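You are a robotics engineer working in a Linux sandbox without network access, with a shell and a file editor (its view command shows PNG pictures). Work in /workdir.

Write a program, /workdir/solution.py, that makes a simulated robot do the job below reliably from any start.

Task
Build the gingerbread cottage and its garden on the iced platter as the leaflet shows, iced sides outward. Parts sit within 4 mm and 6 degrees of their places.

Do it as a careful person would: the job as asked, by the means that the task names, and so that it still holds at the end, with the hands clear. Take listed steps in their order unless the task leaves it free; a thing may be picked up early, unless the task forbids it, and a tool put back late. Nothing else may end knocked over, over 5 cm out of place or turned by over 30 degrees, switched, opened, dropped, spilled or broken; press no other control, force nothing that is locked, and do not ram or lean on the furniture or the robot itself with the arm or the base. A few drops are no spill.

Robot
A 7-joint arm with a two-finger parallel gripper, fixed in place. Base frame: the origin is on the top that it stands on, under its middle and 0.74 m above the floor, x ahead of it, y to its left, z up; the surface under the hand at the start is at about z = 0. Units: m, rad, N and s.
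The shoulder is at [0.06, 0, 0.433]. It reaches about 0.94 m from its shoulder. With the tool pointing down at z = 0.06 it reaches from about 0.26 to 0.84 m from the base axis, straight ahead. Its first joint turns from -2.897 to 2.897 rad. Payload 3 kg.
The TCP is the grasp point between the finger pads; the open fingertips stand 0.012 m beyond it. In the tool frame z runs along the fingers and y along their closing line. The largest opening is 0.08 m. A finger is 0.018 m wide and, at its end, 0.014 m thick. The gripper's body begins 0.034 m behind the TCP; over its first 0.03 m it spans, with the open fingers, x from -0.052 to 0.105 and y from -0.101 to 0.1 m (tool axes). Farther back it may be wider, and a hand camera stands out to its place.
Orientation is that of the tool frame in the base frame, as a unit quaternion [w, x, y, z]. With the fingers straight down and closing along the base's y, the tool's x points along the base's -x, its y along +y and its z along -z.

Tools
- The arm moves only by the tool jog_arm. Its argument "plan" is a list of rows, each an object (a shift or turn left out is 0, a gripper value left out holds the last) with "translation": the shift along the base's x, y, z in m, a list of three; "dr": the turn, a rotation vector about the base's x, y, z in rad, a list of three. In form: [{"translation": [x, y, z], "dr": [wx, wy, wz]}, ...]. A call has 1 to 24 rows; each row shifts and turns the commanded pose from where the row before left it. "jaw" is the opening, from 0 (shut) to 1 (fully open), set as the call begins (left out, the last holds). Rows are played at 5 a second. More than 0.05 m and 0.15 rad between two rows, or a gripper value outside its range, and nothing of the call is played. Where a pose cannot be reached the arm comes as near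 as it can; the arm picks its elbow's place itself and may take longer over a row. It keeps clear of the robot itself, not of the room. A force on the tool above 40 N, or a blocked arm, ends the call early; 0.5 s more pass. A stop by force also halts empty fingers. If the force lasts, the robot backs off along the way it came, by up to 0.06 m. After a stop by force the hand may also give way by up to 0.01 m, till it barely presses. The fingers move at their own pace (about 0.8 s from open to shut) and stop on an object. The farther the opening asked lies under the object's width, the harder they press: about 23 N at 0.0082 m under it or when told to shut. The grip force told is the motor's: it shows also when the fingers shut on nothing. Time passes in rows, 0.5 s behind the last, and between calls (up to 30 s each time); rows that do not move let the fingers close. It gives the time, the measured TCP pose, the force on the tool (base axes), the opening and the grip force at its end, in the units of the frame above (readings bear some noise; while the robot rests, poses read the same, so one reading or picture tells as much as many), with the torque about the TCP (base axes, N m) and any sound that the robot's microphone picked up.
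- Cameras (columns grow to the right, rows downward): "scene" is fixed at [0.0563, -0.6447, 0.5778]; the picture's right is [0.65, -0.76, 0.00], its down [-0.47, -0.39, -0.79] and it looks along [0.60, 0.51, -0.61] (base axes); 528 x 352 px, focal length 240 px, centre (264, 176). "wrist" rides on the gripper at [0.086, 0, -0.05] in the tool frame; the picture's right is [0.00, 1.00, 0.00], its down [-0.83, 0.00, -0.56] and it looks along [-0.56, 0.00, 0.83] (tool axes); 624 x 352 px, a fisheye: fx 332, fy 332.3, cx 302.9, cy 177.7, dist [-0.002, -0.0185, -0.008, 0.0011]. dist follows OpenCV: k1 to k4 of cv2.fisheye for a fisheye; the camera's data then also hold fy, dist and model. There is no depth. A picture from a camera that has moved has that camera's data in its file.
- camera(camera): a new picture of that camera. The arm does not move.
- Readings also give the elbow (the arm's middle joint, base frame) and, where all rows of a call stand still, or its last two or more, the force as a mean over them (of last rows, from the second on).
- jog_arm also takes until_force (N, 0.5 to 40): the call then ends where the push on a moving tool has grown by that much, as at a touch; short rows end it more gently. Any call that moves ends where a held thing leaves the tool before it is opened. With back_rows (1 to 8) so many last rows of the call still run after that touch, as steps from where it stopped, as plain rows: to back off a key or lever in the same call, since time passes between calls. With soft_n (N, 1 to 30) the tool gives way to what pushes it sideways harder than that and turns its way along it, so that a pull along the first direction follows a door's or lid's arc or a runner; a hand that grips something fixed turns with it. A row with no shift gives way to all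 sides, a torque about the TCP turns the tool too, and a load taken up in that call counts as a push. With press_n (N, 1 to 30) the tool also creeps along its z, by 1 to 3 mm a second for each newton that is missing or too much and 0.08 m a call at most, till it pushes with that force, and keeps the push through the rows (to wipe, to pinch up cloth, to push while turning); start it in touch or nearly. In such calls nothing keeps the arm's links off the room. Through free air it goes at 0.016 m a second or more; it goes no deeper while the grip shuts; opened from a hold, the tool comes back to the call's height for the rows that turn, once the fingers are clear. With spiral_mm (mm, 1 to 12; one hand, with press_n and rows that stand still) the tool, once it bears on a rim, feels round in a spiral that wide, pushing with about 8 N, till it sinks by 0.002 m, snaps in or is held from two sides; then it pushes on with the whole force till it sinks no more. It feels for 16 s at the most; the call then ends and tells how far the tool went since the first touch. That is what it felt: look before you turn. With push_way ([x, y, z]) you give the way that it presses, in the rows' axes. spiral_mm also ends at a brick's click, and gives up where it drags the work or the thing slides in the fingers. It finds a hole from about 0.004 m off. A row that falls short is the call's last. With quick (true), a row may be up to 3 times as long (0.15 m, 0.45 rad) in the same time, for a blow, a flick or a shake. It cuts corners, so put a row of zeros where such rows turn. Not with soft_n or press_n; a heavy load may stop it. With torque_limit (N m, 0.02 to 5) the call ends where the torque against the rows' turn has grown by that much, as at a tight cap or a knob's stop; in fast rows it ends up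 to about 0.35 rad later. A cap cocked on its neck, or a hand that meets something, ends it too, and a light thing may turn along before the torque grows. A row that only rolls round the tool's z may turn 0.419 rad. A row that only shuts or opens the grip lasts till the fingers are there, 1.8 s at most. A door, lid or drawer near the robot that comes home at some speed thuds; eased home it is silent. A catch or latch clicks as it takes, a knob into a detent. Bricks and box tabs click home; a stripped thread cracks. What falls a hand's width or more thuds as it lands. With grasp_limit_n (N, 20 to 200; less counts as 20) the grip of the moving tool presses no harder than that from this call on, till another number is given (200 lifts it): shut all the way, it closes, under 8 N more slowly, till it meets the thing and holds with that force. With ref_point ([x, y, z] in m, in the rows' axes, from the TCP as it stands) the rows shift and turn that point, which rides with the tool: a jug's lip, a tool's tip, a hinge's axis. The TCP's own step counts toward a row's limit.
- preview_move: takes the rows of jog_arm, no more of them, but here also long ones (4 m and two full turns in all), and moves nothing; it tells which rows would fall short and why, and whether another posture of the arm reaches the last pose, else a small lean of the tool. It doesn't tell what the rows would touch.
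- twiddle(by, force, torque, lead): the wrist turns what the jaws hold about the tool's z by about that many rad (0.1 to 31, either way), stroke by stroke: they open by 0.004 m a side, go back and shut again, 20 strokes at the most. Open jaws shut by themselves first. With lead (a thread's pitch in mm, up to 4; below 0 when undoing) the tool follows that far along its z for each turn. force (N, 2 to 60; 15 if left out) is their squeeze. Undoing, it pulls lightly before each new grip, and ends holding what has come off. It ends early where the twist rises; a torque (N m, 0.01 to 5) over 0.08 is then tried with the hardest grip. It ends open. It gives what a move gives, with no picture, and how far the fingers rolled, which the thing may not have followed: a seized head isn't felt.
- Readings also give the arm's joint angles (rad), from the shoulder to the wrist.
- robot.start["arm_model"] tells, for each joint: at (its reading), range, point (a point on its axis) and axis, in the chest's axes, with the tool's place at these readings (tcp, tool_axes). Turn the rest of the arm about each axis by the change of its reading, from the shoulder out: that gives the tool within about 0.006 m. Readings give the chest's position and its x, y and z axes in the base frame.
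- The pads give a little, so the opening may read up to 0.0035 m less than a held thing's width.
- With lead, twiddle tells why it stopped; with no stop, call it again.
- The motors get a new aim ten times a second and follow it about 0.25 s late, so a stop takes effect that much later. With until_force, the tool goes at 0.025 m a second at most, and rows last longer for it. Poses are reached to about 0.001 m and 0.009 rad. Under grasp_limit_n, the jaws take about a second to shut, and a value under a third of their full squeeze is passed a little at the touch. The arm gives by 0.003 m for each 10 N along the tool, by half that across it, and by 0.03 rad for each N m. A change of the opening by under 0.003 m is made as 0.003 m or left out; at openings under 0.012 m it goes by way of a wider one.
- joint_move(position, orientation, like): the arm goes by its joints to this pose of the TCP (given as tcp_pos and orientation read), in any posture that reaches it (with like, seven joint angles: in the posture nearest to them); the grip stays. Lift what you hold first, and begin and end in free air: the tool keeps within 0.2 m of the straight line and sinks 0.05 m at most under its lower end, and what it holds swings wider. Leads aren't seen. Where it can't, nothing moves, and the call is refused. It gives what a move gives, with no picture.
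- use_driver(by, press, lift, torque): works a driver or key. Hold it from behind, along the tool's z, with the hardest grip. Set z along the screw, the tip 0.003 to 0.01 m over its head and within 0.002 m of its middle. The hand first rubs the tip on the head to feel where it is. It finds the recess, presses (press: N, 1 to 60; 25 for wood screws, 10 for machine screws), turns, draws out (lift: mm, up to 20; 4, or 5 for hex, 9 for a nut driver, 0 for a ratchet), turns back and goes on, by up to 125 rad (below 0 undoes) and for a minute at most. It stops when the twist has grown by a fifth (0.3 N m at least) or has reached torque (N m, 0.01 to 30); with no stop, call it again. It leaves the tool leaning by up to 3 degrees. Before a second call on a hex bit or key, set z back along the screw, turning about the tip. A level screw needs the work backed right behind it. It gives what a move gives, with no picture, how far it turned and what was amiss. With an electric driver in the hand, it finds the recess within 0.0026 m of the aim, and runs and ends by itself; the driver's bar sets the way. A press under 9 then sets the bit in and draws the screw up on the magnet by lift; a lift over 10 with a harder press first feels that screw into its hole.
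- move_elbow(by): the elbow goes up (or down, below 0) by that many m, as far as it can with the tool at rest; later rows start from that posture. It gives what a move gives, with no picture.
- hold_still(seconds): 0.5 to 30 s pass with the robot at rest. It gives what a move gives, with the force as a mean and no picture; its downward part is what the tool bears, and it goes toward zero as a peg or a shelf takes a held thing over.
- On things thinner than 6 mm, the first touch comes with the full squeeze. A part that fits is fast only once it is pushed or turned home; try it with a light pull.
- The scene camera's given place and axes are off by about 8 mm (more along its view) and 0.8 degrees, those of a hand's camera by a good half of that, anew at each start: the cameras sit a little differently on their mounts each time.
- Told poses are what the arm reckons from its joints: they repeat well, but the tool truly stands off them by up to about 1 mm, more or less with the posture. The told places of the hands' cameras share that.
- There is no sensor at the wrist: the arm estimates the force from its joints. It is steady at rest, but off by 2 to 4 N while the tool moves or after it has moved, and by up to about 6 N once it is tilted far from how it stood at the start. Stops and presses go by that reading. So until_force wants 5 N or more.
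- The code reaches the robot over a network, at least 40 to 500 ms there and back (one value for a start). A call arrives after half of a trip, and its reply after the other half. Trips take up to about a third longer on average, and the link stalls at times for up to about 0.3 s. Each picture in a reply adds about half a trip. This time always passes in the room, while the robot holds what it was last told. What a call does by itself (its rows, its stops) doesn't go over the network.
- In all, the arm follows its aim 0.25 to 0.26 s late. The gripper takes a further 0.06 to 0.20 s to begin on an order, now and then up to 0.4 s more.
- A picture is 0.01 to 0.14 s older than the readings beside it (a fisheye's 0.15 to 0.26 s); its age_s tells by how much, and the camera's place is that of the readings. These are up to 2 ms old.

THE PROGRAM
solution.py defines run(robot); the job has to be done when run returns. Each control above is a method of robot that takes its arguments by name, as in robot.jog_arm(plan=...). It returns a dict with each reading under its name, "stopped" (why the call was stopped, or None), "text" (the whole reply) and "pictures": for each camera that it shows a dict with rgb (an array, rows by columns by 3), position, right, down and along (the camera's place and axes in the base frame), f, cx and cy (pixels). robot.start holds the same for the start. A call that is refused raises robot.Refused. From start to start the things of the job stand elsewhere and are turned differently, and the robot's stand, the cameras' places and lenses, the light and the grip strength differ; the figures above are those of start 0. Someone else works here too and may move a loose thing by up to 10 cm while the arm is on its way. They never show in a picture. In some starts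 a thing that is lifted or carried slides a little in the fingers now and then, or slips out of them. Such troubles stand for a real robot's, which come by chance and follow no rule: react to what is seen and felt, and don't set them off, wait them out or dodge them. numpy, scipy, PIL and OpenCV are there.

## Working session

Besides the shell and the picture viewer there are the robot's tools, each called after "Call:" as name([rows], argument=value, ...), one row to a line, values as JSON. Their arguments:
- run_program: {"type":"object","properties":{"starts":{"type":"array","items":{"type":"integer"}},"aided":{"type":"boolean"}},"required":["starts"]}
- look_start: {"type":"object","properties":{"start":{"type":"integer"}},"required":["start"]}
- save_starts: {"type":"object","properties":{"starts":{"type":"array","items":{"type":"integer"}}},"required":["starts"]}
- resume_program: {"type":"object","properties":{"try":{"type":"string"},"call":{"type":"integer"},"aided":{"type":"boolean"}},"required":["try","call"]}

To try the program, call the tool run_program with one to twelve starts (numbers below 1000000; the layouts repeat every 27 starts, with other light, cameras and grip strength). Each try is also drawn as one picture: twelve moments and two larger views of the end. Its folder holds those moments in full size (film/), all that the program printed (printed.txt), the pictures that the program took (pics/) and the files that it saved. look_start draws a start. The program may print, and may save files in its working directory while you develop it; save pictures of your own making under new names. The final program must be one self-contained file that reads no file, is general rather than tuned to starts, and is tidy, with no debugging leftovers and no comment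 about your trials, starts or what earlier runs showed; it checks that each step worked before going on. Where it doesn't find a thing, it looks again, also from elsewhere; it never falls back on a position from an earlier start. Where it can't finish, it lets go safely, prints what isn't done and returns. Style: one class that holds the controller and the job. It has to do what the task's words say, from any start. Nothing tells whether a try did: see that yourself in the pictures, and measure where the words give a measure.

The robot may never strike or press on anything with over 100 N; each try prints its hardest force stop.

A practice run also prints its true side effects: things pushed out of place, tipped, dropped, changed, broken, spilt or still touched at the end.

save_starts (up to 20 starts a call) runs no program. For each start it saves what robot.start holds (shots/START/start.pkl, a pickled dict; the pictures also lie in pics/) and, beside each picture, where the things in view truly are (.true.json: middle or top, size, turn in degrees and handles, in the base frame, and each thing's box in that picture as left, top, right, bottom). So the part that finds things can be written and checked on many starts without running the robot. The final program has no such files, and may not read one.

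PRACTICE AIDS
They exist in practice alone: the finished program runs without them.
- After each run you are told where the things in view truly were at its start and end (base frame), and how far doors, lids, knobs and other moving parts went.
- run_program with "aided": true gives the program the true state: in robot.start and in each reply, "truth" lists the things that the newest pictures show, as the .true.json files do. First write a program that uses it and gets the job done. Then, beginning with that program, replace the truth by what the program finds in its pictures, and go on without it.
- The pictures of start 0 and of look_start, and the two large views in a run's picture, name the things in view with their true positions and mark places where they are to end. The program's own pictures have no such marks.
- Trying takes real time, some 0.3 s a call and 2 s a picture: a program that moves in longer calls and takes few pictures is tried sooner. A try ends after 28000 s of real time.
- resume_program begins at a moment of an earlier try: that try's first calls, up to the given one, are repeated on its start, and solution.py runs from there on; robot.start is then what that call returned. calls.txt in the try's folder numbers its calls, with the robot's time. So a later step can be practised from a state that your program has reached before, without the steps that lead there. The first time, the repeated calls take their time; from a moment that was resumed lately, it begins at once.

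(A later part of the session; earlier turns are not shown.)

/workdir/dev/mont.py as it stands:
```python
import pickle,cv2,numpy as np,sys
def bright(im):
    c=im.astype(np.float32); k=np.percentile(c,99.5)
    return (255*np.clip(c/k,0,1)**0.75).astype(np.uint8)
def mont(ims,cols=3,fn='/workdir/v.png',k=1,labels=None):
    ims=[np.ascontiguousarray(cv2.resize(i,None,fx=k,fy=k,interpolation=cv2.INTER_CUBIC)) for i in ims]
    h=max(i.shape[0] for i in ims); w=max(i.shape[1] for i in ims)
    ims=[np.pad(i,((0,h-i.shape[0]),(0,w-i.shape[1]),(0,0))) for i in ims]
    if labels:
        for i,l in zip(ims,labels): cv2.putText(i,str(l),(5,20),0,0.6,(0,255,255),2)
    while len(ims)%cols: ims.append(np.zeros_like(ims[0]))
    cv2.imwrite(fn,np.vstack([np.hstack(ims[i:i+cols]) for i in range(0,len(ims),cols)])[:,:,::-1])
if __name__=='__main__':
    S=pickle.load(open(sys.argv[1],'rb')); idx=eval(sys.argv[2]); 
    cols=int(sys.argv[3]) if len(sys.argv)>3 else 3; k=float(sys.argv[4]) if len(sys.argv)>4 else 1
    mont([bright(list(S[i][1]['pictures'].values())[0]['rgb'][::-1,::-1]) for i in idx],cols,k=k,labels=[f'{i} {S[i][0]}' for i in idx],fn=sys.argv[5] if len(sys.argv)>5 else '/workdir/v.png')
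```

```bash
cd /workdir; sed -n 1,420p src/d_class.py
```

```text
# ---------------------------------------------------------------- the controller and the job

class Dropped(Exception):
    """The held part has left the fingers."""


class Stuck(Exception):
    """A move or a grip did not work out; the step may be tried again."""


FIXED = np.zeros(6)
LOOSE = np.array([4, 4, 4, 0.07, 0.07, 0.07])
COMFORT = 520.0  # distance from the shoulder's axis at which the hand turns most freely


class CottageBuilder:
    def __init__(self, robot):
        self.robot = robot
        self.rng = np.random.default_rng(0)
        self.mount = np.eye(4)  # the hand camera's true pose in its told frame
        self.offset = np.zeros(3)  # from the tool's told place to where the camera's told place puts it
        self.arm_error = np.eye(4)  # takes the told pose of the tool to its true one, hereabouts
        self.platter = self.leaflet = self.held = self.board_colour = None
        self.furniture, self.racks, self.parts = [], [], []
        start, model = robot.start, robot.start["arm_model"]
        chest = frame(*np.array(start["chest position"]) * 1000)
        chest[:3, :3] = np.array(start["chest axes"]).T
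        self.home_joints, self.limits = np.array(model["at"]), np.array(model["range"])
        self.pivots = carry_points(chest, np.array(model["point"]) * 1000)
        self.axes = unit(np.array(model["axis"]) @ chest[:3, :3].T)
        self.crosses = np.array([np.cross(np.eye(3), axis) for axis in self.axes])
        self.home_tool = frame(*np.array(model["tcp"]) * 1000)
        self.home_tool[:3, :3] = np.array(model["tool_axes"]).T
        self.home_tool = chest @ self.home_tool
        self.note(start)
        self.camera_to_tool = inv(make_view(start["pictures"]["wrist"], self.mount).told) @ self.told

    # ------------------------------------------------------------ the arm's geometry

    def forward(self, joints):
        """The tool's pose, and a point on and the direction of each joint's axis."""
        angles = (joints - self.home_joints)[:, None, None]
        turns = np.eye(3) + np.sin(angles) * self.crosses + (1 - np.cos(angles)) * self.crosses @ self.crosses
        link, points, axes = np.eye(4), np.empty((7, 3)), np.empty((7, 3))
        for i in range(7):
            points[i], axes[i] = link[:3, :3] @ self.pivots[i] + link[:3, 3], link[:3, :3] @ self.axes[i]
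            link[:3, :3] = link[:3, :3] @ turns[i]
            link[:3, 3] = points[i] - link[:3, :3] @ self.pivots[i]
        return link @ self.home_tool, points, axes

    def inverse(self, pose, joints):
        """Joint angles near the given ones for a pose, and how far they keep from their limits (rad)."""
        low, high = self.limits.T
        for count in range(60):
            tool, points, axes = self.forward(joints)
            error = np.r_[(pose[:3, 3] - tool[:3, 3]) / 1000, 0.3 * cv2.Rodrigues(pose[:3, :3] @ tool[:3, :3].T)[0].ravel()]
            jacobian = np.r_[np.cross(axes, tool[:3, 3] - points).T / 1000, 0.3 * axes.T]
            pseudo = jacobian.T @ inv(jacobian @ jacobian.T + 1e-4 * np.eye(6))
            ease = -0.6 * ((2 * joints - low - high) / (high - low)) ** 7 - 0.1 * joints * (np.arange(7) == 2)
            step = pseudo @ error + (ease - pseudo @ jacobian @ ease) * (count < 50)
            if abs(step).max() < 1e-3:
                break
            joints = np.clip(joints + step * min(1, 0.4 / abs(step).max()), low, high)
        elbow_bend = joints[3] - 0.47
        return joints, min((joints - low).min(), (high - joints).min(), elbow_bend) if norm(error) < 1e-3 else -1

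    def posture(self, pose):
        heading = np.arctan2(pose[1, 3], pose[0, 3] - self.pivots[0, 0])
        return max((self.inverse(pose, np.array([heading, 0.3, 0, 2, 0, 0.8, roll])) for roll in (-2.6, -0.8, 1)),
                   key=lambda found: found[1])

    def reachable(self, pose, spare=0.08):
        joints, margin = self.posture(pose)
        return margin > spare and self.arm_room(joints) > 5

    # ------------------------------------------------------------ keeping clear

    def scenery(self, without=None):
        return self.furniture + self.racks + [p for p in self.parts if p.found and p is not self.held and p is not without]

    def obstacles(self, without=None):
        return self.scenery(without) + ([self.leaflet] if self.leaflet else [])

    def room(self, tool, enough, opening=None, without=None):
        """How far the hand at that pose, with what it holds, is from everything else (up to enough)."""
        movers = [Record(shape=fingers(round(opening or self.opening)), pose=tool), Record(shape=PALM, pose=tool)]
        if self.held:
            movers.append(Record(shape=self.held.shape, pose=tool @ self.held.in_hand))
        return clearance(movers, self.obstacles(without), enough)

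    def arm_room(self, joints):
        points = self.forward(joints)[1]
        links = [Record(shape=ARM_LINK, pose=frame(*(points[5] + (points[3] - points[5]) * k))) for k in (0, 0.25, 0.5)]
        return clearance(links, self.obstacles(), 20)

    def route(self, start, goal, spin=0.0):
        """Poses from start to goal, turning by about spin, and no higher than it takes to clear everything."""
        swing = Rotation.from_rotvec(turn_between(start, goal))
        yaw = 2 * np.arctan2(*swing.as_quat()[2:])
        yaw += 2 * np.pi * np.round((spin - yaw) / (2 * np.pi))
        lean = (Rotation.from_rotvec(-yaw * UP) * swing).as_rotvec()
        count = int(max(1, np.ceil(max(norm(goal[:2, 3] - start[:2, 3]) / 15, abs(yaw) / 0.12, norm(lean) / 0.1))))
        margin = 9 if self.held else 12
        poses = []
        for share in np.linspace(0, 1, count + 1):
            pose = twist(np.r_[0, 0, 0, share * yaw * UP]) @ twist(np.r_[0, 0, 0, share * lean]) @ start
            pose[:3, 3] = np.r_[(start + share * (goal - start))[:2, 3], min(start[2, 3], goal[2, 3])]
            while (room := self.room(pose, margin)) < margin:
                pose[2, 3] += max(3, margin - room)
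            poses.append(pose)
        heights = ndimage.maximum_filter1d([pose[2, 3] for pose in poses], 3)
        heights[0], heights[-1] = max(heights[0], start[2, 3]), max(heights[-1], goal[2, 3])
        heights = np.minimum(np.maximum.accumulate(heights), np.maximum.accumulate(heights[::-1])[::-1])
        for pose, height in zip(poses, heights):
            pose[2, 3] = height
        return poses + [goal]

    # ------------------------------------------------------------ moving

    def note(self, reply):
        self.aim = self.told = frame(*np.array(reply["tcp_pos"]) * 1000 + self.offset)
        self.told[:3, :3] = Rotation.from_quat(np.roll(reply["orientation"], -1)).as_matrix()
        self.joints, self.opening = np.array(reply["joint angles"]), reply["opening"] * 1000

    @property
    def tool(self):
        return self.arm_error @ self.told

    def act(self, control, **arguments):
        """Runs a control of the robot; tells whether it ran to its end."""
        try:
            reply = control(**arguments)
        except self.robot.Refused as refusal:
            raise Stuck(str(refusal)) from refusal
        self.note(reply)
        if self.held and self.opening < self.held.grip.width - 4.5:
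            self.held.pose, self.held.found, self.held = self.tool @ self.held.in_hand, False, None
            raise Dropped()
        return not reply["stopped"]

    def follow(self, poses, step=40, **options):
        """Takes the tool through the poses at up to step mm a row; tells whether nothing stopped it."""
        rows, aim = [], self.aim
        for pose in poses:
            pose = inv(self.arm_error) @ pose
            move = motion(aim, pose)
            if abs(move).max() > 1e-6:
                count = int(np.ceil(max(norm(move[:3]) / step, norm(move[3:]) / min(0.14, step / 100))))
                rows += [{"translation": list(move[:3] / count / 1000), "dr": list(move[3:] / count)}] * count
            aim = pose
        rows += [{}] * (1 if rows else 3)
        if not all(self.act(self.robot.jog_arm, plan=rows[i:i + 24], **options) for i in range(0, len(rows), 24)):
            return False
        distance, angle = gap(self.told, aim)
        if distance < 1.5 and angle < 0.8:  # the joints' own play is not worth chasing in full
            self.aim = twist(0.6 * motion(self.told, aim), self.told[:3, 3]) @ self.told
        return True

    def set_jaws(self, opening):
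        if abs(min(opening, 80) - self.opening) > 3:
            self.follow([], jaw=min(1.0, opening / 80))

    def slide_to(self, goal, spin=0.0):
        self.follow(self.route(self.tool, goal, spin), 20 if self.held else 40)
        distance, angle = gap(self.tool, goal)
        return distance < 5 and angle < 3

    def perch(self, pose, joints, height):
        """A pose well above the given one that the same posture reaches, and its joint angles."""
        pose = shifted(pose, UP * max(0, height - pose[2, 3]))
        outward = pose[:2, 3] - self.pivots[0, :2]
        for radius in np.linspace(max(norm(outward), 330), COMFORT, 12):
            pose[:2, 3] = self.pivots[0, :2] + unit(outward) * radius
            found, margin = self.inverse(pose, joints)
            if margin > 0.06:
                break
        return pose, found

    def hop(self, joints, splits=3):
        """Goes to these joint angles, in shorter moves where a long one is refused."""
        pose = self.forward(joints)[0]
        try:
            self.act(self.robot.joint_move, position=list(pose[:3, 3] / 1000), like=list(joints),
                     orientation=list(np.roll(Rotation.from_matrix(pose[:3, :3]).as_quat(), 1)))
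        except Stuck:
            if not splits:
                raise
            self.hop((self.joints + joints) / 2, splits - 1)
            self.hop(joints, splits - 1)

    def swing_to(self, goal, joints):
        """Goes up, changes the arm's posture by its joints and comes down at the goal."""
        for height in range(230, 520, 40):
            (start, first), (_, last) = self.perch(self.tool, self.joints, height), self.perch(goal, joints, height)
            if all(self.room(self.forward(angles)[0], 35) >= 35 for angles in np.linspace(first, last, 13)):
                if gap(self.tool, start)[0] > 5:
                    self.slide_to(start)
                self.hop(last)
                break
        return self.slide_to(goal)

    def travel(self, goal):
        """Takes the hand to a pose in free air."""
        joints, margin = self.posture(goal)
        near, near_margin = self.inverse(goal, self.joints)
        if near_margin > min(0.25, margin - 0.05):
            joints = near
        change = joints - self.joints
        if (self.held or abs(change).max() < 0.8) and self.slide_to(goal, change[0] + change[2] - change[6]):
            return
        if not self.swing_to(goal, joints):
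            raise Stuck("the hand did not get to where it should")

    # ------------------------------------------------------------ looking

    def look(self):
        view = make_view(self.robot.camera(camera="wrist")["pictures"]["wrist"], self.mount)
        view.fingers, view.hand, view.to_tool = fingers(round(self.opening)), self.told, inv(view.pose) @ self.told
        return view if self.board_colour is None else classify(view, self.board_colour)

    def look_from(self, eye, target):
        """A picture of target from eye, or from as near to it as the arm gets."""
        outward = eye[:2] - self.pivots[0, :2]
        for pull in np.linspace(0, 1, 9):
            at = eye + np.r_[unit(outward) * (COMFORT - norm(outward)), 60] * pull
            along, options = unit(target - at), []
            for heading in np.radians([0, 90, 180, 270]):
                right = unit(np.cross(self.platter.pose[:3, :2] @ [np.cos(heading), np.sin(heading)], along))
                camera = frame(*at)
                camera[:3, :3] = np.array([right, np.cross(along, right), along]).T
                tool = camera @ self.camera_to_tool
                if tool[2, 2] < -0.72 and self.room(tool, 25) >= 25 and self.reachable(tool, 0.2):
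                    options.append((gap(self.tool, tool)[1], tool))
            if options:
                self.travel(min(options, key=lambda option: option[0])[1])
                break
        return self.look()

    def on_platter(self, *point):
        return carry_points(self.platter.pose, point)

    def find_platter(self):
        """Looks down from several places till the platter's beads show."""
        self.follow([shifted(self.tool, UP * max(0, 400 - self.tool[2, 3]))], jaw=0.3)
        for radius, heading in product((500, 380, 620), (10, 45, -25, 80, -60)):
            self.travel(frame(yaw=heading) @ frame(radius, 0, 420, pitch=205))
            view = self.look()
            score, pose = spot_platter(view)
            if score > 0.35:
                colour = board_colour_in(view, pose)
                found = Record(shape=platter(), pose=pose)
                fit([classify(view, colour)], [(found, [8, 8, 8, 0.01, 0.01, 0.03])], [], (8, 5, 3, 2), (0, 0))
                if found.share > 0.4 and found.matched > 150:
                    self.platter, self.board_colour = found, colour
                    return
        raise Stuck("the iced platter was not found")

    def calibrate(self):
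        """Finds how the camera sits on the hand, and the platter's exact pose, from views all round it."""
        rough = self.platter.pose
        rough = frame(*rough[:2, 3], 0, np.degrees(np.arctan2(rough[1, 0], rough[0, 0])))
        self.furniture = [self.platter, Record(shape=shape([box((-120, 200), (-390, 390), (0, BOARD_TOP), BOARD, 8)]), pose=rough),
                          Record(shape=shape([box((-600, 210), (-600, 600), (-40, 0), OTHER, 50)]), pose=rough)]
        self.leaflet = Record(shape=LEAFLET_ROOM, pose=rough)
        beads, sightings, views = BEADS[::7], [], []
        for heading, lean, distance in ((0, 15, 270), (-90, 40, 220), (90, 40, 220), (180, 15, 220), (180, 45, 230)):
            camera = rough @ frame(10, 0, PLATTER_TOP, heading) @ frame(pitch=-lean) @ frame(z=distance, yaw=90, roll=180)
            if not self.reachable(camera @ self.camera_to_tool):
                continue
            self.travel(camera @ self.camera_to_tool)
            view, seen = self.look(), Record(shape=self.platter.shape, pose=rough)
            fit([view], [(seen, [8, 8, 8, 0.02, 0.02, 0.02])], [], (20, 14, 10, 6, 4, 3, 2, 2), (0, 0))
            if seen.share > 0.55:
                views.append(view)
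                sightings.append(carry_points(inv(view.told) @ seen.pose, beads))
        if len(views) < 3:
            raise Stuck("the platter was not seen well enough")

        def misfit(x):
            where = carry_points(rough @ twist(x[6:]), beads)
            return np.concatenate([(carry_points(view.told @ twist(x[:6]), seen) - where).ravel() / 2.5
                                   for view, seen in zip(views, sightings)]
                                  + [x / [5, 5, 5, 0.01, 0.01, 0.01, 50, 50, 0.5, 0.002, 0.002, 1]])

        x = least_squares(misfit, np.zeros(12), x_scale=np.repeat([1, 0.005, 1, 0.005], 3)).x
        self.mount = twist(x[:6])
        for body in self.furniture:
            body.pose = rough @ twist(x[6:])
        rows = np.concatenate([np.c_[view.hand[:3, :3], np.eye(3)] for view in views] + [0.3 * np.eye(6)[3:]])
        apart = np.concatenate([(view.told - view.hand)[:3, 3] for view in views] + [np.zeros(3)])
        self.offset = np.linalg.lstsq(rows, apart, rcond=None)[0][3:]
        self.aim = self.told = shifted(self.told, self.offset)
        for view in views:
            view.pose = view.told @ self.mount
            view.to_tool = inv(view.pose) @ shifted(view.hand, self.offset)
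        self.board_colour = board_colour_in(views[0], self.platter.pose)
        return [classify(view, self.board_colour) for view in views]

    def views_round(self, x, y, turn=0):
        """Pictures of a spot (in the platter's frame) from above and from four sides."""
        target = self.on_platter(x, y, 30)
        eyes = [frame(x, y, 0, turn) @ [dx, dy, z, 1] for dx, dy, z in
                ((-150, -60, 310), (-40, 130, 300), (0, 0, 340), (50, -130, 300), (160, 50, 280))]
        return [self.look_from(self.on_platter(*eye[:3]), target) for eye in eyes]

    def best_match(self, candidates, views, upright):
        """Fits (part, pose) candidates to the views; gives the part that matches best its pose, and returns it."""
        fits = []
        for part, part.pose in candidates:
            rack = [Record(shape=KINDS[part.name].rack, pose=part.pose)] if upright and KINDS[part.name].rack else []
            slack = LOOSE * (1, 1, 0.02 if rack else 1, not upright, not upright, 1)
            fit(views, [(part, slack)], self.scenery(part) + rack, (8, 6, 4, 3, 2), (0, 0))
            fits.append((part.matched * part.share, part, part.share, part.pose))
        _, part, part.share, part.pose = max(fits, key=lambda found: found[0])
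        return part

    def recognise(self, views, upright):
        """Gives the parts that are not yet found the poses in which the views show them."""
        corner, size = (frame(-125, -395), (330, 790, 145)) if upright else (frame(-230, -500), (460, 1000, 180))
        hull = carve(views, self.scenery(), self.leaflet, self.platter.pose @ corner, size)
        for body in self.scenery()[len(self.furniture):]:
            erase(hull, body, 3)
        missing, guesses, fresh = [part for part in self.parts if not part.found], {}, []
        while kinds := {part.name: part for part in missing}:
            guesses = {name: guesses.get(name) or seek(name, hull, upright, self.rng) for name in kinds}
            name = max(kinds, key=lambda n: (guesses[n][0] - 0.2) * KINDS[n].shape.radius ** 0.5)
            best, pose = guesses[name]
            if best < 0.25:
                break
            poses = [pose]
            while len(poses) < (2 if upright else 6) and (rival := seek(name, hull, upright, self.rng, poses))[0] > 0.7 * best:
                poses.append(rival[1])
            alike = [part for part in kinds.values() if KINDS[part.name].rack is KINDS[name].rack and upright] or [kinds[name]]
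            part = self.best_match(product(alike, poses), views, upright)
            part.found = part.share > 0.36
            missing = [other for other in missing if other is not (part if part.found else kinds[name])]
            if part.found:
                fresh.append(part)
                erase(hull, part, 9)
                guesses = {name: (score, pose) for name, (score, pose) in guesses.items() if pose is not None
                           and norm(carry_points(pose, KINDS[name].shape.centre) - centre_of(part)) > 70}
        for first, second in combinations(fresh, 2):
            if {first.name, second.name} in LOOK_ALIKES:
                self.tell_apart(first, second, views)
        for part in fresh:
            if part.name == "candy stick":
                part.pose = rolled_upright(part)
            if not KINDS[part.name].two_faced and iced_side(part, views, self.scenery()) < 0:
                part.pose = part.pose @ frame(yaw=180)
        return fresh

    def tell_apart(self, first, second, views):
        """Lets two parts of like outline change places if the views match better so."""
        matches = []
        for _ in range(2):
            fit(views, [(first, FIXED), (second, FIXED)], [b for b in self.scenery(first) if b is not second], ())
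            matches.append((first.matched + second.matched, first.pose, second.pose))
            first.pose, second.pose = second.pose, first.pose
        _, first.pose, second.pose = max(matches, key=lambda match: match[0])

    def survey(self, views):
        """Finds every part of the kit on the board."""
        self.parts = [Record(name=name, shape=sort.shape, pose=None, found=False, place=None, home=None, views=[])
                      for name, sort in KINDS.items() for _ in range(sort.count)]
        for turn in (0, 90):
            views = views + self.views_round(40, 280, turn) + self.views_round(40, -280, turn)
            for upright in (True, True, False):
                for part in self.recognise(views, upright):
                    part.home = part.pose
                    if upright and KINDS[part.name].rack:
                        self.racks.append(Record(shape=KINDS[part.name].rack, pose=part.pose.copy(), name=part.name))
                if all(part.found for part in self.parts):
                    return

    def find_again(self, part):
        """Searches for a part round where it was last, and then all over the board."""
        self.set_jaws(25)
        last = (0, 0) if part.pose is None else carry_points(inv(self.platter.pose), centre_of(part))[:2]
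        views = []
        for (x, y), turn in [(last, 0), (last, 90), ((40, 0), 0), ((40, 280), 0), ((40, -280), 0)]:
            views += self.views_round(x, y, turn)
            self.recognise(views, False)
            if part.found:
                return
        raise Stuck(f"the {part.name} was not found")

    def register(self, views, part=None):
        """Learns the arm's error hereabouts from the platter and what stands on it; with part, measures that too."""
        anchors = [self.platter] + [p for p in self.parts if p.place and p is not part]
        others = [body for body in self.scenery(part) if not any(body is anchor for anchor in anchors)]
        if self.held:
            others.append(Record(shape=self.held.shape, pose=self.told @ self.held.in_hand))
        fit(views, [(body, FIXED) for body in anchors] + ([(part, LOOSE)] if part else []), others,
            (12, 8, 5, 3, 2, 2) if part else (6, 4, 3, 2))
        self.arm_error = views[-1].pose @ inv(views[-1].told @ self.mount)

    def locate(self, part, views):
        """Fits a part's pose to new views and to those taken since it was last touched."""
        before = part.pose
        part.views += views
        self.register(part.views, part)
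        if part.share < 0.7:
            leans = [before @ frame(z=7, pitch=pitch, roll=roll) @ frame(z=-7) for pitch, roll in product((-11, 0, 11), repeat=2)]
            self.best_match(product([part], [part.pose] + leans), part.views, False)
            self.register(part.views, part)
        fit(views, [(part, FIXED)], self.scenery(part), ())
        if part.share < 0.4:
            part.pose, part.found, part.views = before, False, []
            raise Stuck(f"the {part.name} is not where it was")

    def inspect(self, part):
        """Measures a part's pose from above."""
        face, foot = part.pose[:3, 0] * (1 if part.pose[2, 0] > -0.3 else -1), part.pose[:3, 1]
        eyes = [centre_of(part) + 185 * unit(UP + out * face + along * foot) for out, along in ((0.45, -0.45), (0.45, 0.45), (-0.3, 0))]
        self.locate(part, [self.look_from(eye, centre_of(part)) for eye in eyes])

    def measure(self, part, hold):
        """Measures a part's pose from both sides of where the hand takes it."""
```

```bash
cd /workdir; sed -n 420,560p src/d_class.py; cat src/e_dev.py src/e_run.py src/mk.sh src/x2.py
```

```text
        """Measures a part's pose from both sides of where the hand takes it."""
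        views = []
        for side in sorted((-55, 55), key=lambda y: gap(self.tool, part.pose @ hold.pose @ frame(y=y))[0]):
            for back, rise in ((55, 0), (55, 30), (80, 40), (60, 80), (100, 80)):
                pose = shifted(part.pose @ hold.pose @ frame(y=side, z=-back), UP * rise)
                if self.room(pose, 12) >= 12 and self.reachable(pose):
                    self.travel(pose)
                    views.append(self.look())
                    break
            else:
                views.append(self.look_from(centre_of(part) + 200 * UP + side * (part.pose @ hold.pose)[:3, 1], centre_of(part)))
        self.locate(part, views)

    # ------------------------------------------------------------ picking and placing

    def can_hold(self, part, pose, hold, opening):
        """Whether the hand, that far open, gets to and away from the part at that pose."""
        tool = pose @ hold.pose
        return (tool[2, 2] < -0.3 and self.room(tool, 1, opening, part) > -0.5
                and all(self.room(tool @ frame(z=-back), 2, opening, part) > 0.5 for back in (15, 35))
                and self.reachable(tool) and self.reachable(tool @ frame(z=-35), 0.03))

    def plan(self, part, target):
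        """A grip and the place and pose to take the part to: its own place, or a rack for a better grip."""
        sort = KINDS[part.name]
        holds = [hold for hold in sort.grips if self.can_hold(part, part.pose, hold, hold.width + 12)]
        goal = self.platter.pose @ target.pose
        options = [(hold, pose) for hold in holds for pose in [goal, goal @ frame(yaw=180)][:1 + sort.two_faced]]
        options.sort(key=lambda option: round(-(option[1] @ option[0].pose)[2, 2] - (part.pose @ option[0].pose)[2, 2], 1), reverse=True)
        for hold, pose in options:
            if self.can_hold(part, pose, hold, hold.width + 8):
                return hold, Record(pose=pose, depth=target.depth, way=self.platter.pose[:3, :3] @ target.way, above=target.above)
        raise Stuck(f"no grip takes the {part.name} to its place")

    def pick(self, part, hold):
        tool = part.pose @ hold.pose
        wide = self.room(tool, 2, hold.width + 18, part) > 1
        self.set_jaws(hold.width + (18 if wide else 12))
        self.travel(tool @ frame(z=-35))
        self.follow([tool], 5, until_force=10)
        if gap(self.tool, tool)[0] < 3:
            self.follow([], jaw=0, grasp_limit_n=20)
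        part.views = []
        if not -4.5 < self.opening - hold.width < 3:
            self.let_go(hold.width + 12)
            raise Stuck(f"the fingers did not close on the {part.name}")
        off = inv(self.tool) @ part.pose @ hold.pose
        part.in_hand = frame(off[0, 3], 0, off[2, 3], pitch=np.degrees(np.arctan2(off[0, 2], off[2, 2]))) @ inv(hold.pose)
        part.grip, part.place, part.taken_from, self.held = hold, None, part.pose, part
        lift = 6
        while lift < 100 and clearance([Record(shape=part.shape, pose=shifted(part.pose, UP * lift))], self.obstacles(), 5) < 5:
            lift += 2
        self.follow([shifted(self.tool, UP * lift)], 5)

    def let_go(self, opening):
        self.held = None
        self.follow([], jaw=min(1.0, opening / 80))
        self.follow([self.tool @ frame(z=-35)], 8)

    def put(self, part, goal):
        """Lowers the held part into the goal and lets go of it; tells whether it went home."""
        landing = goal.pose @ frame(*goal.above)

        def tool(height, nudge=0.0):
            return shifted(landing @ frame(y=nudge), goal.way * height) @ inv(part.in_hand)

        self.travel(tool(goal.depth + 11))
        self.register([self.look()])
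        height = goal.depth + 3
        for nudge in (0, 1.2, -1.2, 2.4, -2.4):
            self.follow([tool(height, nudge)], 5)
            if height < 20 or self.follow([tool(10, nudge)], 3, until_force=10):
                self.follow([tool(0, nudge)], 2, until_force=10)
            height = (self.tool - tool(0))[:3, 3] @ goal.way
            if height < 2.5:
                break
            height += 4
            self.follow([tool(height, nudge)], 2)
        else:
            self.follow([tool(height), tool(goal.depth + 11)], 4)
            return False
        if goal.above.any():
            self.follow([goal.pose @ inv(part.in_hand)], 1, until_force=6)
        part.pose = self.tool @ part.in_hand
        self.let_go(part.grip.width + 8)
        return True

    def put_back(self, part):
        """Sets the held part down where it was found at first."""
        home = min((part.home, part.home @ frame(yaw=180)), key=lambda pose: gap(pose, part.taken_from)[1])
        self.travel(shifted(home, UP * 35) @ inv(part.in_hand))
        self.follow([home @ inv(part.in_hand)], 2, until_force=8)
        part.pose = self.tool @ part.in_hand
        self.let_go(part.grip.width + 8)

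    def sits(self, part, target):
        goal = self.platter.pose @ target.pose
        errors = [gap(part.pose, pose, part.shape.centre) for pose in [goal, goal @ frame(yaw=180)][:1 + KINDS[part.name].two_faced]]
        return any(distance < 3 and angle < 4 for distance, angle in errors)

    def do_step(self, target):
        """Brings a part to one of the leaflet's places and checks that it sits there."""
        part = min((p for p in self.parts if p.name == target.name and not p.place),
                   key=lambda p: norm(centre_of(p)[:2]) if p.found else np.inf)
        reason = "it does not stay there"
        for _ in range(10):
            try:
                if self.held:
                    self.put_back(part)
                if not part.found:
                    self.find_again(part)
                hold, goal = self.plan(part, target)
                self.measure(part, hold)
                self.pick(part, hold)
                if not self.put(part, goal):
                    raise Stuck("it does not go home")
                self.inspect(part)
                if self.sits(part, target):
                    part.place = target
                    return
            except (Dropped, Stuck) as trouble:
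                reason = trouble
        raise Stuck(f"the {target.name} is not in its place: {reason}")

    def build(self):
        try:
            self.find_platter()
            self.survey(self.calibrate())
            for target in LEAFLET:
                self.do_step(target)
        except Stuck as trouble:
            print("Not done:", trouble)
        self.follow([shifted(self.tool, UP * 80)])


import pickle, time, traceback
class Proxy:
    def __init__(s, r):
        s.r = r; s.start = r.start; s.Refused = r.Refused; s.n = 0; s.t = 0; s.truth = {}; s.last = r.start
        s.f = open('log.txt', 'w'); s.calls = open('calls.pkl', 'wb'); s.b = None; pickle.dump(('start', {}, r.start), s.calls)
    def log(s, *a):
        print(f'[{s.n} {s.t:.0f}]', *a, file=s.f, flush=True)
    def __getattr__(s, name):
        def call(**k):
            s.n += 1
            try: r = getattr(s.r, name)(**k)
            except s.r.Refused as e:
                s.log('REFUSED', name, str(e)[:200]); pickle.dump((name, k, str(e)), s.calls); raise
            pickle.dump((name, k, r), s.calls); s.calls.flush(); s.t = r.get('t', s.t); s.last = r
            if r['stopped'] or 'heard' in r['text']: s.log('STOP', name, (r['stopped'] or '')[:130], r.get('wrist_force'), [l for l in r['text'].split('\n') if 'heard' in l])
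            return r
        return call
def six(M): return np.round(np.r_[M[:3, 3], np.degrees(Rotation.from_matrix(M[:3, :3]).as_rotvec())], 1)
class Dev(CottageBuilder):
    def rel(s, M): return six(inv(s.platter.pose) @ M)
    def true(s, part):
        tr = s.robot.last.get('truth')
        if not tr: return ''
        tr = tr if isinstance(tr, list) else tr['things']
        c = [t for t in tr if all(w in t['name'] for w in part.name.split())]
        if not c: return ''
        t = min(c, key=lambda t: norm(np.array(t['centre']) * 1000 - centre_of(part)))
        return f"true {np.round(carry_points(inv(s.platter.pose), np.array(t['centre']) * 1000))} y{t['yaw']} t{t['tilt']}"
    def calibrate(s):
        r = super().calibrate(); s.robot.log('cal', len(r), six(s.mount), six(s.platter.pose), s.board_colour.round(), s.offset.round(1)); return r
    def recognise(s, views, upright):
        t = time.time(); r = super().recognise(views, upright)
        for p in r: s.robot.log(' found', p.name, s.rel(p.pose), p.matched, round(p.share, 2), s.true(p))
        s.robot.log('recognise', len(views), upright, round(time.time() - t, 1)); return r
    def plan(s, part, target):
        t = time.time()
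        try: h, g = super().plan(part, target)
        except Stuck as e: s.robot.log('NOPLAN', part.name); raise
        s.robot.log('plan', part.name, 'grip', np.round(h.pose[:3, 3]), np.round(h.pose[:3, 2], 2), h.pose[:3, 1], 'goal', s.rel(g.pose), round(time.time() - t, 1)); return h, g
    def locate(s, part, views):
        P = part.pose
        try: super().locate(part, views)
        finally: s.robot.log(' meas', part.name, s.rel(part.pose), 'd', six(inv(P) @ part.pose), part.matched, round(part.share, 2), 'arm', np.round((s.tool - s.told)[:3, 3], 1), s.true(part))
    def swing_to(s, goal, joints):
        if s.held: s.robot.log(' SWING with part')
        return super().swing_to(goal, joints)
    def pick(s, part, hold):
        super().pick(part, hold)
        if s.robot.last['gripper_force'] > 23: s.robot.log(' GRIPF', s.robot.last['gripper_force'])
    def put_back(s, part):
        s.robot.log('PUTBACK', part.name); super().put_back(part)
    def find_again(s, part):
        s.robot.log('LOST', part.name); super().find_again(part)
    def let_go(s, opening):
        p = s.held
        if p: s.robot.log(' release', s.rel(p.pose), s.robot.last.get('wrist_force'), 'arm', np.round((s.tool - s.told)[:3, 3], 1), s.platter.matched, s.true(p))
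        super().let_go(opening)
def run(robot):
    np.set_printoptions(suppress=True, linewidth=200); t = time.time(); P = Proxy(robot); b = Dev(P)
    try: b.build()
    except BaseException: P.log(traceback.format_exc()); print('EXC')
    P.log('end', round(time.time() - t))


def run(robot):
    CottageBuilder(robot).build()
cd /workdir/src; cat a_head.py b_cam.py c_kit.py c_search.py d_class.py > ../dev/lib.py; cat ../dev/lib.py ${1:-e_dev.py} $2 > ../solution.py; python3 -c "import ast;ast.parse(open('/workdir/solution.py').read())"

RACK=[('door gable',-5,-285),('heart gable',-85,-285),('wall',0,250),('wall',80,250),('roof',80,-285),('roof',160,-285),('candy stick',165,0),('forked tree',-85,210),('arched tree',-85,315),('fence',160,210),('fence',160,315),('yellow lollipop',0,360),('pink lollipop',80,360)]
def nominal(b):
    W=b.platter.pose
    b.parts=[Record(name=m,shape=KINDS[m].shape,pose=W@frame(x,y,21 if 'stick' in m else 12),found=True,place=None,views=[]) for m,x,y in RACK]
    for p in b.parts: p.home=p.pose
    b.racks=[Record(shape=KINDS[p.name].rack,pose=p.pose.copy(),name=p.name) for p in b.parts if KINDS[p.name].rack]
def tr(P,name):
    t=P.last['truth']; t=t if isinstance(t,list) else t['things']; c=[x for x in t if all(w in x['name'] for w in name.split())]
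    return c[0] if c else {'tilt':-1}
def run(robot):
    np.set_printoptions(suppress=True, linewidth=200); P = Proxy(robot); b = Dev(P); out=[]
    b.find_platter(); b.calibrate(); nominal(b); rng=np.random.default_rng(int(abs(b.mount[0,3])*1e4))
    for part,target in zip(b.parts[11:],LEAFLET[11:]):
        fails=0
        for n in range(9):
            try:
                if not part.found:
                    fails+=1
                    if fails>2: break
                    t=tr(P,part.name); h=b.platter.pose@target.pose@frame(z=7); z=unit(np.array(t['centre'])*1000-h[:3,3])
                    if t['tilt']>25 or z[2]<.9: break
                    x=unit(np.cross(h[:3,1],z)); h[:3,:3]=np.array([x,np.cross(z,x),z]).T; part.pose=h@frame(z=-7); part.found=True; P.log('SEED')
                hold,goal=b.plan(part,target); b.measure(part,hold); t0=tr(P,part.name)['tilt']
                lean=np.degrees(np.arccos(part.pose[2,2]))
                if lean<2.5: part.pose=frame(*centre_of(part),np.degrees(np.arctan2(part.pose[1,0],part.pose[0,0])))@frame(*-part.shape.centre)
                b.pick(part,hold); g=(P.last['opening'],P.last['gripper_force'])
                tool=lambda h: shifted(goal.pose,UP*h)@inv(part.in_hand)
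                b.travel(tool(25)); b.register([b.look()]); i0=P.n
                mode=rng.choice(['gap','zero','press','hard','relax']); op=rng.choice([10.5,15,15,25])
                b.follow([tool(17)],5); b.follow([tool(3)],2,until_force=10)
                b.follow([tool({'gap':1.5,'zero':0,'press':-1.2,'hard':-3.5,'relax':-3}[mode])],1)
                if mode=='relax': b.follow([tool(0)],1)
                b.look(); i1=P.n; t1=tr(P,part.name); F=P.last.get('wrist_force'); part.pose=b.tool@part.in_hand; rel=b.rel(part.pose)
                b.held=None; b.follow([],jaw=op/80); b.look(); t2=tr(P,part.name)['tilt']
                b.set_jaws(15); b.follow([b.tool@frame(z=-35)],8)
                out.append(dict(name=part.name,n=n,t0=t0,mode=str(mode),op=op,i0=i0,i1=i1,t1=t1,t2=t2,rel=rel,g=g,in_hand=part.in_hand,hold=hold.pose,err=b.arm_error))
                try: b.inspect(part)
                finally:
                    out[-1]['t3']=tr(P,part.name); P.log('TRIAL',t0,mode,op,rel,t1['tilt'],t2,out[-1]['t3']['tilt']); pickle.dump(out,open('out.pkl','wb'))
            except (Stuck,Dropped) as e:
                P.log('TROUBLE',repr(e))
                if b.held: return
```

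```bash
cd /workdir; cat dev/rp.py; ls; ls dev; ls tries 2>/dev/null | tail -40
```

```text
import sys,pickle,time,glob
exec(open('/workdir/solution.py').read())
from mont import mont,bright
np.set_printoptions(precision=2,suppress=True,linewidth=200)
def load(run):
    f=open(glob.glob(f'/workdir/runs/{run}*/calls.pkl')[0],'rb'); out=[]
    while True:
        try: out.append(pickle.load(f))
        except EOFError: return out
def things(tr): return tr if isinstance(tr,list) else tr['things']
def rebuild(C,upto=None):
    """builder with calibration from the first calls; returns builder and {call index: view}"""
    class R:
        start=C[0][2]; Refused=Exception
    b=CottageBuilder(R); cams=[i for i,c in enumerate(C) if c[0]=='camera']; st={'k':0}
    def prev(i):
        while C[i][0]=='camera' or isinstance(C[i][2],str): i-=1
        return C[i][2]
    def cam(camera):
        return C[st['i']][2]
    R.camera=staticmethod(cam); look0=b.look
    def at(i):
        st['i']=i; b.note(prev(i)); return look0()
    def look():
        st['k']+=1; return at(cams[st['k']-1])
    b.look=look; b.travel=lambda *a,**k:None; b.follow=lambda *a,**k:True; b.set_jaws=lambda *a:None
    b.find_platter(); b.cal=b.calibrate(); b.at=at; b.cams=cams; b.st=st
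    return b
def overlay(v,bodies,scen=[],k=3,crop=None,reach=3,pad=12):
    im=cv2.resize(bright(v.rgb),None,fx=k,fy=k,interpolation=cv2.INTER_CUBIC); allp=[]
    for b in bodies:
        s=match_outline(v,b,scen+bodies+[hand_in(v)],reach); allp.append(s.all)
        for p in s.all: cv2.circle(im,tuple(np.round((p+.5)*k-.5).astype(int)),1,(0,0,255),-1)
        for p,o in zip(project(v,s.points),s.offset): cv2.circle(im,tuple(np.round((p+.5)*k-.5).astype(int)),1,(0,255,255) if abs(o)<0.7 else (255,0,255) if o>0 else (255,255,0),-1)
    if crop is None:
        a=np.concatenate(allp); crop=np.r_[np.maximum(a.min(0)-pad,0),a.max(0)+pad].astype(int) if len(a) else (0,0,50,50)
    return im[crop[1]*k:crop[3]*k,crop[0]*k:crop[2]*k][::-1,::-1]
def pack(ims,width=1900,fn='/workdir/v.png'):
    rows=[[]]
    for i in ims:
        if sum(j.shape[1]+4 for j in rows[-1])+i.shape[1]>width and rows[-1]: rows.append([])
        rows[-1].append(i)
    out=[]
    for r in rows:
        h=max(i.shape[0] for i in r); o=np.hstack([np.pad(i,((0,h-i.shape[0]+4),(0,4),(0,0))) for i in r])[:,:width]; out.append(np.pad(o,((0,0),(0,width-o.shape[1]),(0,0))))
    cv2.imwrite(fn,np.vstack(out)[:,:,::-1])
def pics(C,idx,cols=3,k=1): mont([bright(C[i][2]['pictures']['wrist']['rgb'][::-1,::-1]) for i in idx],cols,k=k,labels=idx)
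def tool_of(r):
    M=frame(*np.array(r['tcp_pos'])*1000); M[:3,:3]=Rotation.from_quat(np.roll(r['orientation'],-1)).as_matrix(); return M
def track(C,name,a,b):
    last=None
    for i in range(a,min(b,len(C))):
        n,k,r=C[i]
        if isinstance(r,str) or 'tcp_pos' not in r: continue
        T=tool_of(r); c=[t for t in things(r['truth']) if name in t['name']]
        if not c: continue
        t=min(c,key=lambda t:norm(np.array(t['centre'])*1000-T[:3,3])); p=np.array(t['centre'])*1000
        print(i,r['t'],np.round(T[:3,3],1),'op',round(r['opening']*1000,1),'in tool',np.round(carry_points(inv(T),p),1),t['yaw'],t['tilt'],'F',r['wrist_force'],'S' if r['stopped'] else '')
LAYS={0:(520,235,0),1:(420,335,0),2:(520,185,0),4:(498.5,-95.5,-45),9:(470,285,0),22:(470,235,0)}
for a,bs in{0:(10,14,17,18,24,25),1:(7,),2:(3,8,11,13,15,16,19,20,21,26),4:(5,6,12),22:(23,)}.items():
    for b in bs: LAYS[b]=LAYS[a]
def WOF(run): x,y,a=LAYS[int(run.split('start')[1])%27]; return frame(x,y,0,a)
RACK=[('door gable',-5,-285),('heart gable',-85,-285),('wall',0,250),('wall',80,250),('roof',80,-285),('roof',160,-285),('candy stick',165,0),('forked tree',-85,210),('arched tree',-85,315),('fence',160,210),('fence',160,315),('yellow lollipop',0,360),('pink lollipop',80,360)]
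def nominal(b,n):
    W=b.platter.pose
    b.parts=[Record(name=m,shape=KINDS[m].shape,pose=W@frame(x,y,21 if 'stick' in m else 12),found=True,place=None,views=[]) for m,x,y in RACK]
    b.racks=[Record(shape=KINDS[p.name].rack,pose=p.pose.copy(),name=p.name) for p in b.parts if KINDS[p.name].rack]
    for p,tg in zip(b.parts[:n],LEAFLET): p.pose=W@tg.pose; p.place=tg
    for p,(m,x,y) in zip(b.parts,RACK): p.home=W@frame(x,y,21 if 'stick' in m else 12)
dev
m_scene.png
m_wrist.png
pics
runs
shots
solution.py
src
src_v1
start0
tab.py
tab2.py
v.png
v2.png
ba0.py
ba1.py
ba2.py
ba3.py
base.py
cal4.pkl
cal4b.pkl
cam.py
col.py
col2.py
data.py
e1.py
e2.py
e3.py
e4.py
edge.py
jm.py
kin.py
lg.py
lib.py
mont.py
reach.py
rect.py
rp.py
slips.py
t1.py
t10.py
t11.py
t12.py
t13.py
t14.py
t15.py
t16.py
t17.py
t18.py
t19.py
t2.py
t20.py
t21.py
t22.py
t23.py
t3.py
t4.py
t5.py
t6.py
t7.py
t8.py
t9.py
z1.py
```

```bash
cd /workdir; ls runs; f=$(ls -d runs/015*start22); grep -n -m12 -B6 "did not get" $f/log.txt | cut -c1-260 | head -60
```

```text
002_start1
004_start0
005_start4
006_start0
007_start1
007_start2
007_start4
007_start9
008_start2
009_start2
010_start1
010_start10
010_start22
010_start3
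010_start5
010_start9
011_start0
012_start1
012_start2
012_start4
013_start10
013_start11
013_start12
013_start14
013_start22
013_start23
013_start3
013_start5
013_start6
013_start7
013_start8
013_start9
014_start9
015_start0
015_start10
015_start11
015_start14
015_start2
015_start22
015_start23
015_start4
015_start5
015_start9
016_start23
017_start23
018_start23
019_start23
020_start23
3-[27 50]  meas yellow lollipop [ -0.  360.9  12.    0.4  -0.2   0.2] d [-0.   0.9 -0.   0.4 -0.2  0.2] 99 0.84 arm [ 0.1 -0.   0.1] true [ -1. 361.  46.] y90.0 t0
4-[54 99]  meas yellow lollipop [ 60.3  73.9  24.2 -10.1  -0.1  -0.3] d [ -0.1  -1.3   0.1 -10.2  -0.1  -0.3] 155 0.86 arm [-0.3  0.  -0.6] true [60. 82. 58.] y90.0 t10
5-[54 99] TRIAL 0 press 10.5 [60.4 75.2 24.1  0.1 -0.  -0.1] 0 10 10
6-[54 99] plan yellow lollipop grip [ 0.  0. 57.] [ 0.  0. -1.] [1. 0. 0.] goal [60. 75. 24.  0. -0.  0.] 1.0
7-[60 111]  meas yellow lollipop [ 60.2  73.8  24.2 -10.1  -0.   -0.3] d [-0.1 -0.1  0.   0.   0.1  0. ] 103 0.86 arm [ 0.2 -0.2 -0.5] true [60. 82. 58.] y90.0 t10
8-[76 140] TRIAL 10 press 10.5 [60.7 75.1 23.8  0.1 -0.   0.1] 0 0 0
9:[76 140] TROUBLE Stuck('the hand did not get to where it should')
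10-[76 140] plan yellow lollipop grip [ 0.  0. 57.] [ 0.  0. -1.] [1. 0. 0.] goal [60. 75. 24.  0. -0.  0.] 1.0
11-[80 148]  meas yellow lollipop [61.  75.4 24.1  0.4 -0.2  0.1] d [ 0.3  0.3  0.3  0.3 -0.1  0. ] 104 0.85 arm [ 0.2 -0.1 -0.2] true [61. 77. 58.] y90.0 t0
12-[95 175] TRIAL 0 zero 15.0 [59.9 75.4 24.   0.1  0.1  0.1] 0 0 0
13:[95 175] TROUBLE Stuck('the hand did not get to where it should')
14-[95 175] plan yellow lollipop grip [ 0.  0. 57.] [ 0.  0. -1.] [1. 0. 0.] goal [60. 75. 24.  0. -0.  0.] 1.1
15-[99 182]  meas yellow lollipop [60.  75.4 24.2  0.5 -0.2 -0.1] d [ 0.1  0.   0.2  0.4 -0.3 -0.2] 104 0.85 arm [ 0.3 -0.2 -0.1] true [60. 77. 58.] y90.0 t0
16-[114 209] TRIAL 0 press 15.0 [60.2 75.  23.2  0.  -0.  -0. ] 0 4 9
17:[114 209] TROUBLE Stuck('the hand did not get to where it should')
18-[114 209] plan yellow lollipop grip [ 0.  0. 57.] [ 0.  0. -1.] [1. 0. 0.] goal [60. 75. 24.  0. -0.  0.] 1.2
19-[118 217]  meas yellow lollipop [59.9 74.1 24.2 -7.6  4.4  0.7] d [-0.3 -0.9  1.  -7.7  4.4  0.7] 95 0.79 arm [ 0.2 -0.  -0.1] true [62. 81. 58.] y90.0 t9
20-[133 244] TRIAL 9 gap 15.0 [60.1 75.2 25.7 -0.  -0.1 -0.1] 0 0 0
21:[133 244] TROUBLE Stuck('the hand did not get to where it should')
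22-[133 244] plan yellow lollipop grip [ 0.  0. 57.] [ 0.  0. -1.] [1. 0. 0.] goal [60. 75. 24.  0. -0.  0.] 1.1
23-[137 252]  meas yellow lollipop [60.6 74.7 24.1  0.4 -0.2 -0. ] d [ 0.5 -0.4 -1.5  0.5 -0.1  0.1] 109 0.89 arm [-0.  -0.1 -0.1] true [61. 77. 58.] y90.0 t0
24-[153 280] TRIAL 0 press 10.5 [60.1 75.3 23.8  0.2 -0.3  0. ] 1 1 1
25:[153 280] TROUBLE Stuck('the hand did not get to where it should')
26-[153 280] plan yellow lollipop grip [ 0.  0. 57.] [ 0.  0. -1.] [1. 0. 0.] goal [60. 75. 24.  0. -0.  0.] 1.1
27-[157 288]  meas yellow lollipop [60.5 75.7 24.1  1.2  0.4  0.1] d [0.4 0.3 0.3 0.9 0.8 0.1] 108 0.89 arm [-0.  -0.3 -0.2] true [61. 77. 58.] y90.0 t1
28-[173 317] TRIAL 1 zero 25.0 [59.9 75.1 23.7 -0.   0.1  0. ] 0 0 0
29:[173 317] TROUBLE Stuck('the hand did not get to where it should')
30-[173 317] plan yellow lollipop grip [ 0.  0. 57.] [ 0.  0. -1.] [1. 0. 0.] goal [60. 75. 24.  0. -0.  0.] 1.0
31-[177 324]  meas yellow lollipop [60.1 75.4 24.   0.6 -0.2 -0.1] d [ 0.3  0.3  0.3  0.6 -0.3 -0.1] 107 0.88 arm [-0.1 -0.1 -0.3] true [60. 77. 58.] y90.0 t0
32-[192 351] TRIAL 0 gap 15.0 [59.8 74.9 25.4 -0.2 -0.2  0. ] 0 0 0
33:[192 351] TROUBLE Stuck('the hand did not get to where it should')
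34-[192 351] plan yellow lollipop grip [ 0.  0. 57.] [ 0.  0. -1.] [1. 0. 0.] goal [60. 75. 24.  0. -0.  0.] 1.0
35-[196 358]  meas yellow lollipop [59.8 75.4 24.   0.5 -0.1 -0.2] d [ 0.   0.5 -1.4  0.7  0.1 -0.3] 102 0.84 arm [-0.2 -0.2 -0.2] true [60. 77. 58.] y90.0 t0
36-[212 387] TRIAL 0 relax 15.0 [59.9 75.  23.6  0.2 -0.2  0.2] 0 6 9
37:[212 387] TROUBLE Stuck('the hand did not get to where it should')
38-[212 387] plan pink lollipop grip [ 0.  0. 57.] [ 0.  0. -1.] [1. 0. 0.] goal [ 40. 118.  24.   0.  -0.   0.] 0.8
39:[213 390] TROUBLE Stuck('the hand did not get to where it should')
40-[213 390] plan pink lollipop grip [ 0.  0. 57.] [ 0.  0. -1.] [1. 0. 0.] goal [ 40. 118.  24.   0.  -0.   0.] 0.7
41:[214 392] TROUBLE Stuck('the hand did not get to where it should')
42-[214 392] plan pink lollipop grip [ 0.  0. 57.] [ 0.  0. -1.] [1. 0. 0.] goal [ 40. 118.  24.   0.  -0.   0.] 0.7
43:[215 395] TROUBLE Stuck('the hand did not get to where it should')
--
45-[221 408]  meas pink lollipop [ 80.7 360.   13.1  -0.3  -0.5  -0.1] d [ 0.7  0.   1.1 -0.3 -0.5 -0.1] 96 0.85 arm [0.  0.2 0. ] true [ 79. 362.  46.] y90.0 t0
46-[251 470]  meas pink lollipop [ 39.9 118.8  24.   -0.1   1.1   0.1] d [-0.5  0.5 -1.  -0.2  1.1  0.1] 133 0.75 arm [-0.9 -0.1 -0.6] true [ 41. 121.  58.] y90.0 t1
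47-[251 470] TRIAL 0 relax 25.0 [ 40.5 118.4  25.    0.    0.1  -0. ] 1 1 1
48-[251 470] plan pink lollipop grip [ 0.  0. 57.] [ 0.  0. -1.] [1. 0. 0.] goal [ 40. 118.  24.   0.  -0.   0.] 0.8
49-[257 482]  meas pink lollipop [ 39.9 118.9  24.   -0.    1.1  -0.1] d [ 0.   0.  -0.   0.1 -0.1 -0.2] 109 0.89 arm [-0.3 -0.2 -0.4] true [ 41. 121.  58.] y90.0 t1
50-[272 508] TRIAL 1 zero 15.0 [ 39.9 118.1  24.2  -0.   -0.1   0.2] 1 10 10
51:[272 508] TROUBLE Stuck('the hand did not get to where it should')
```

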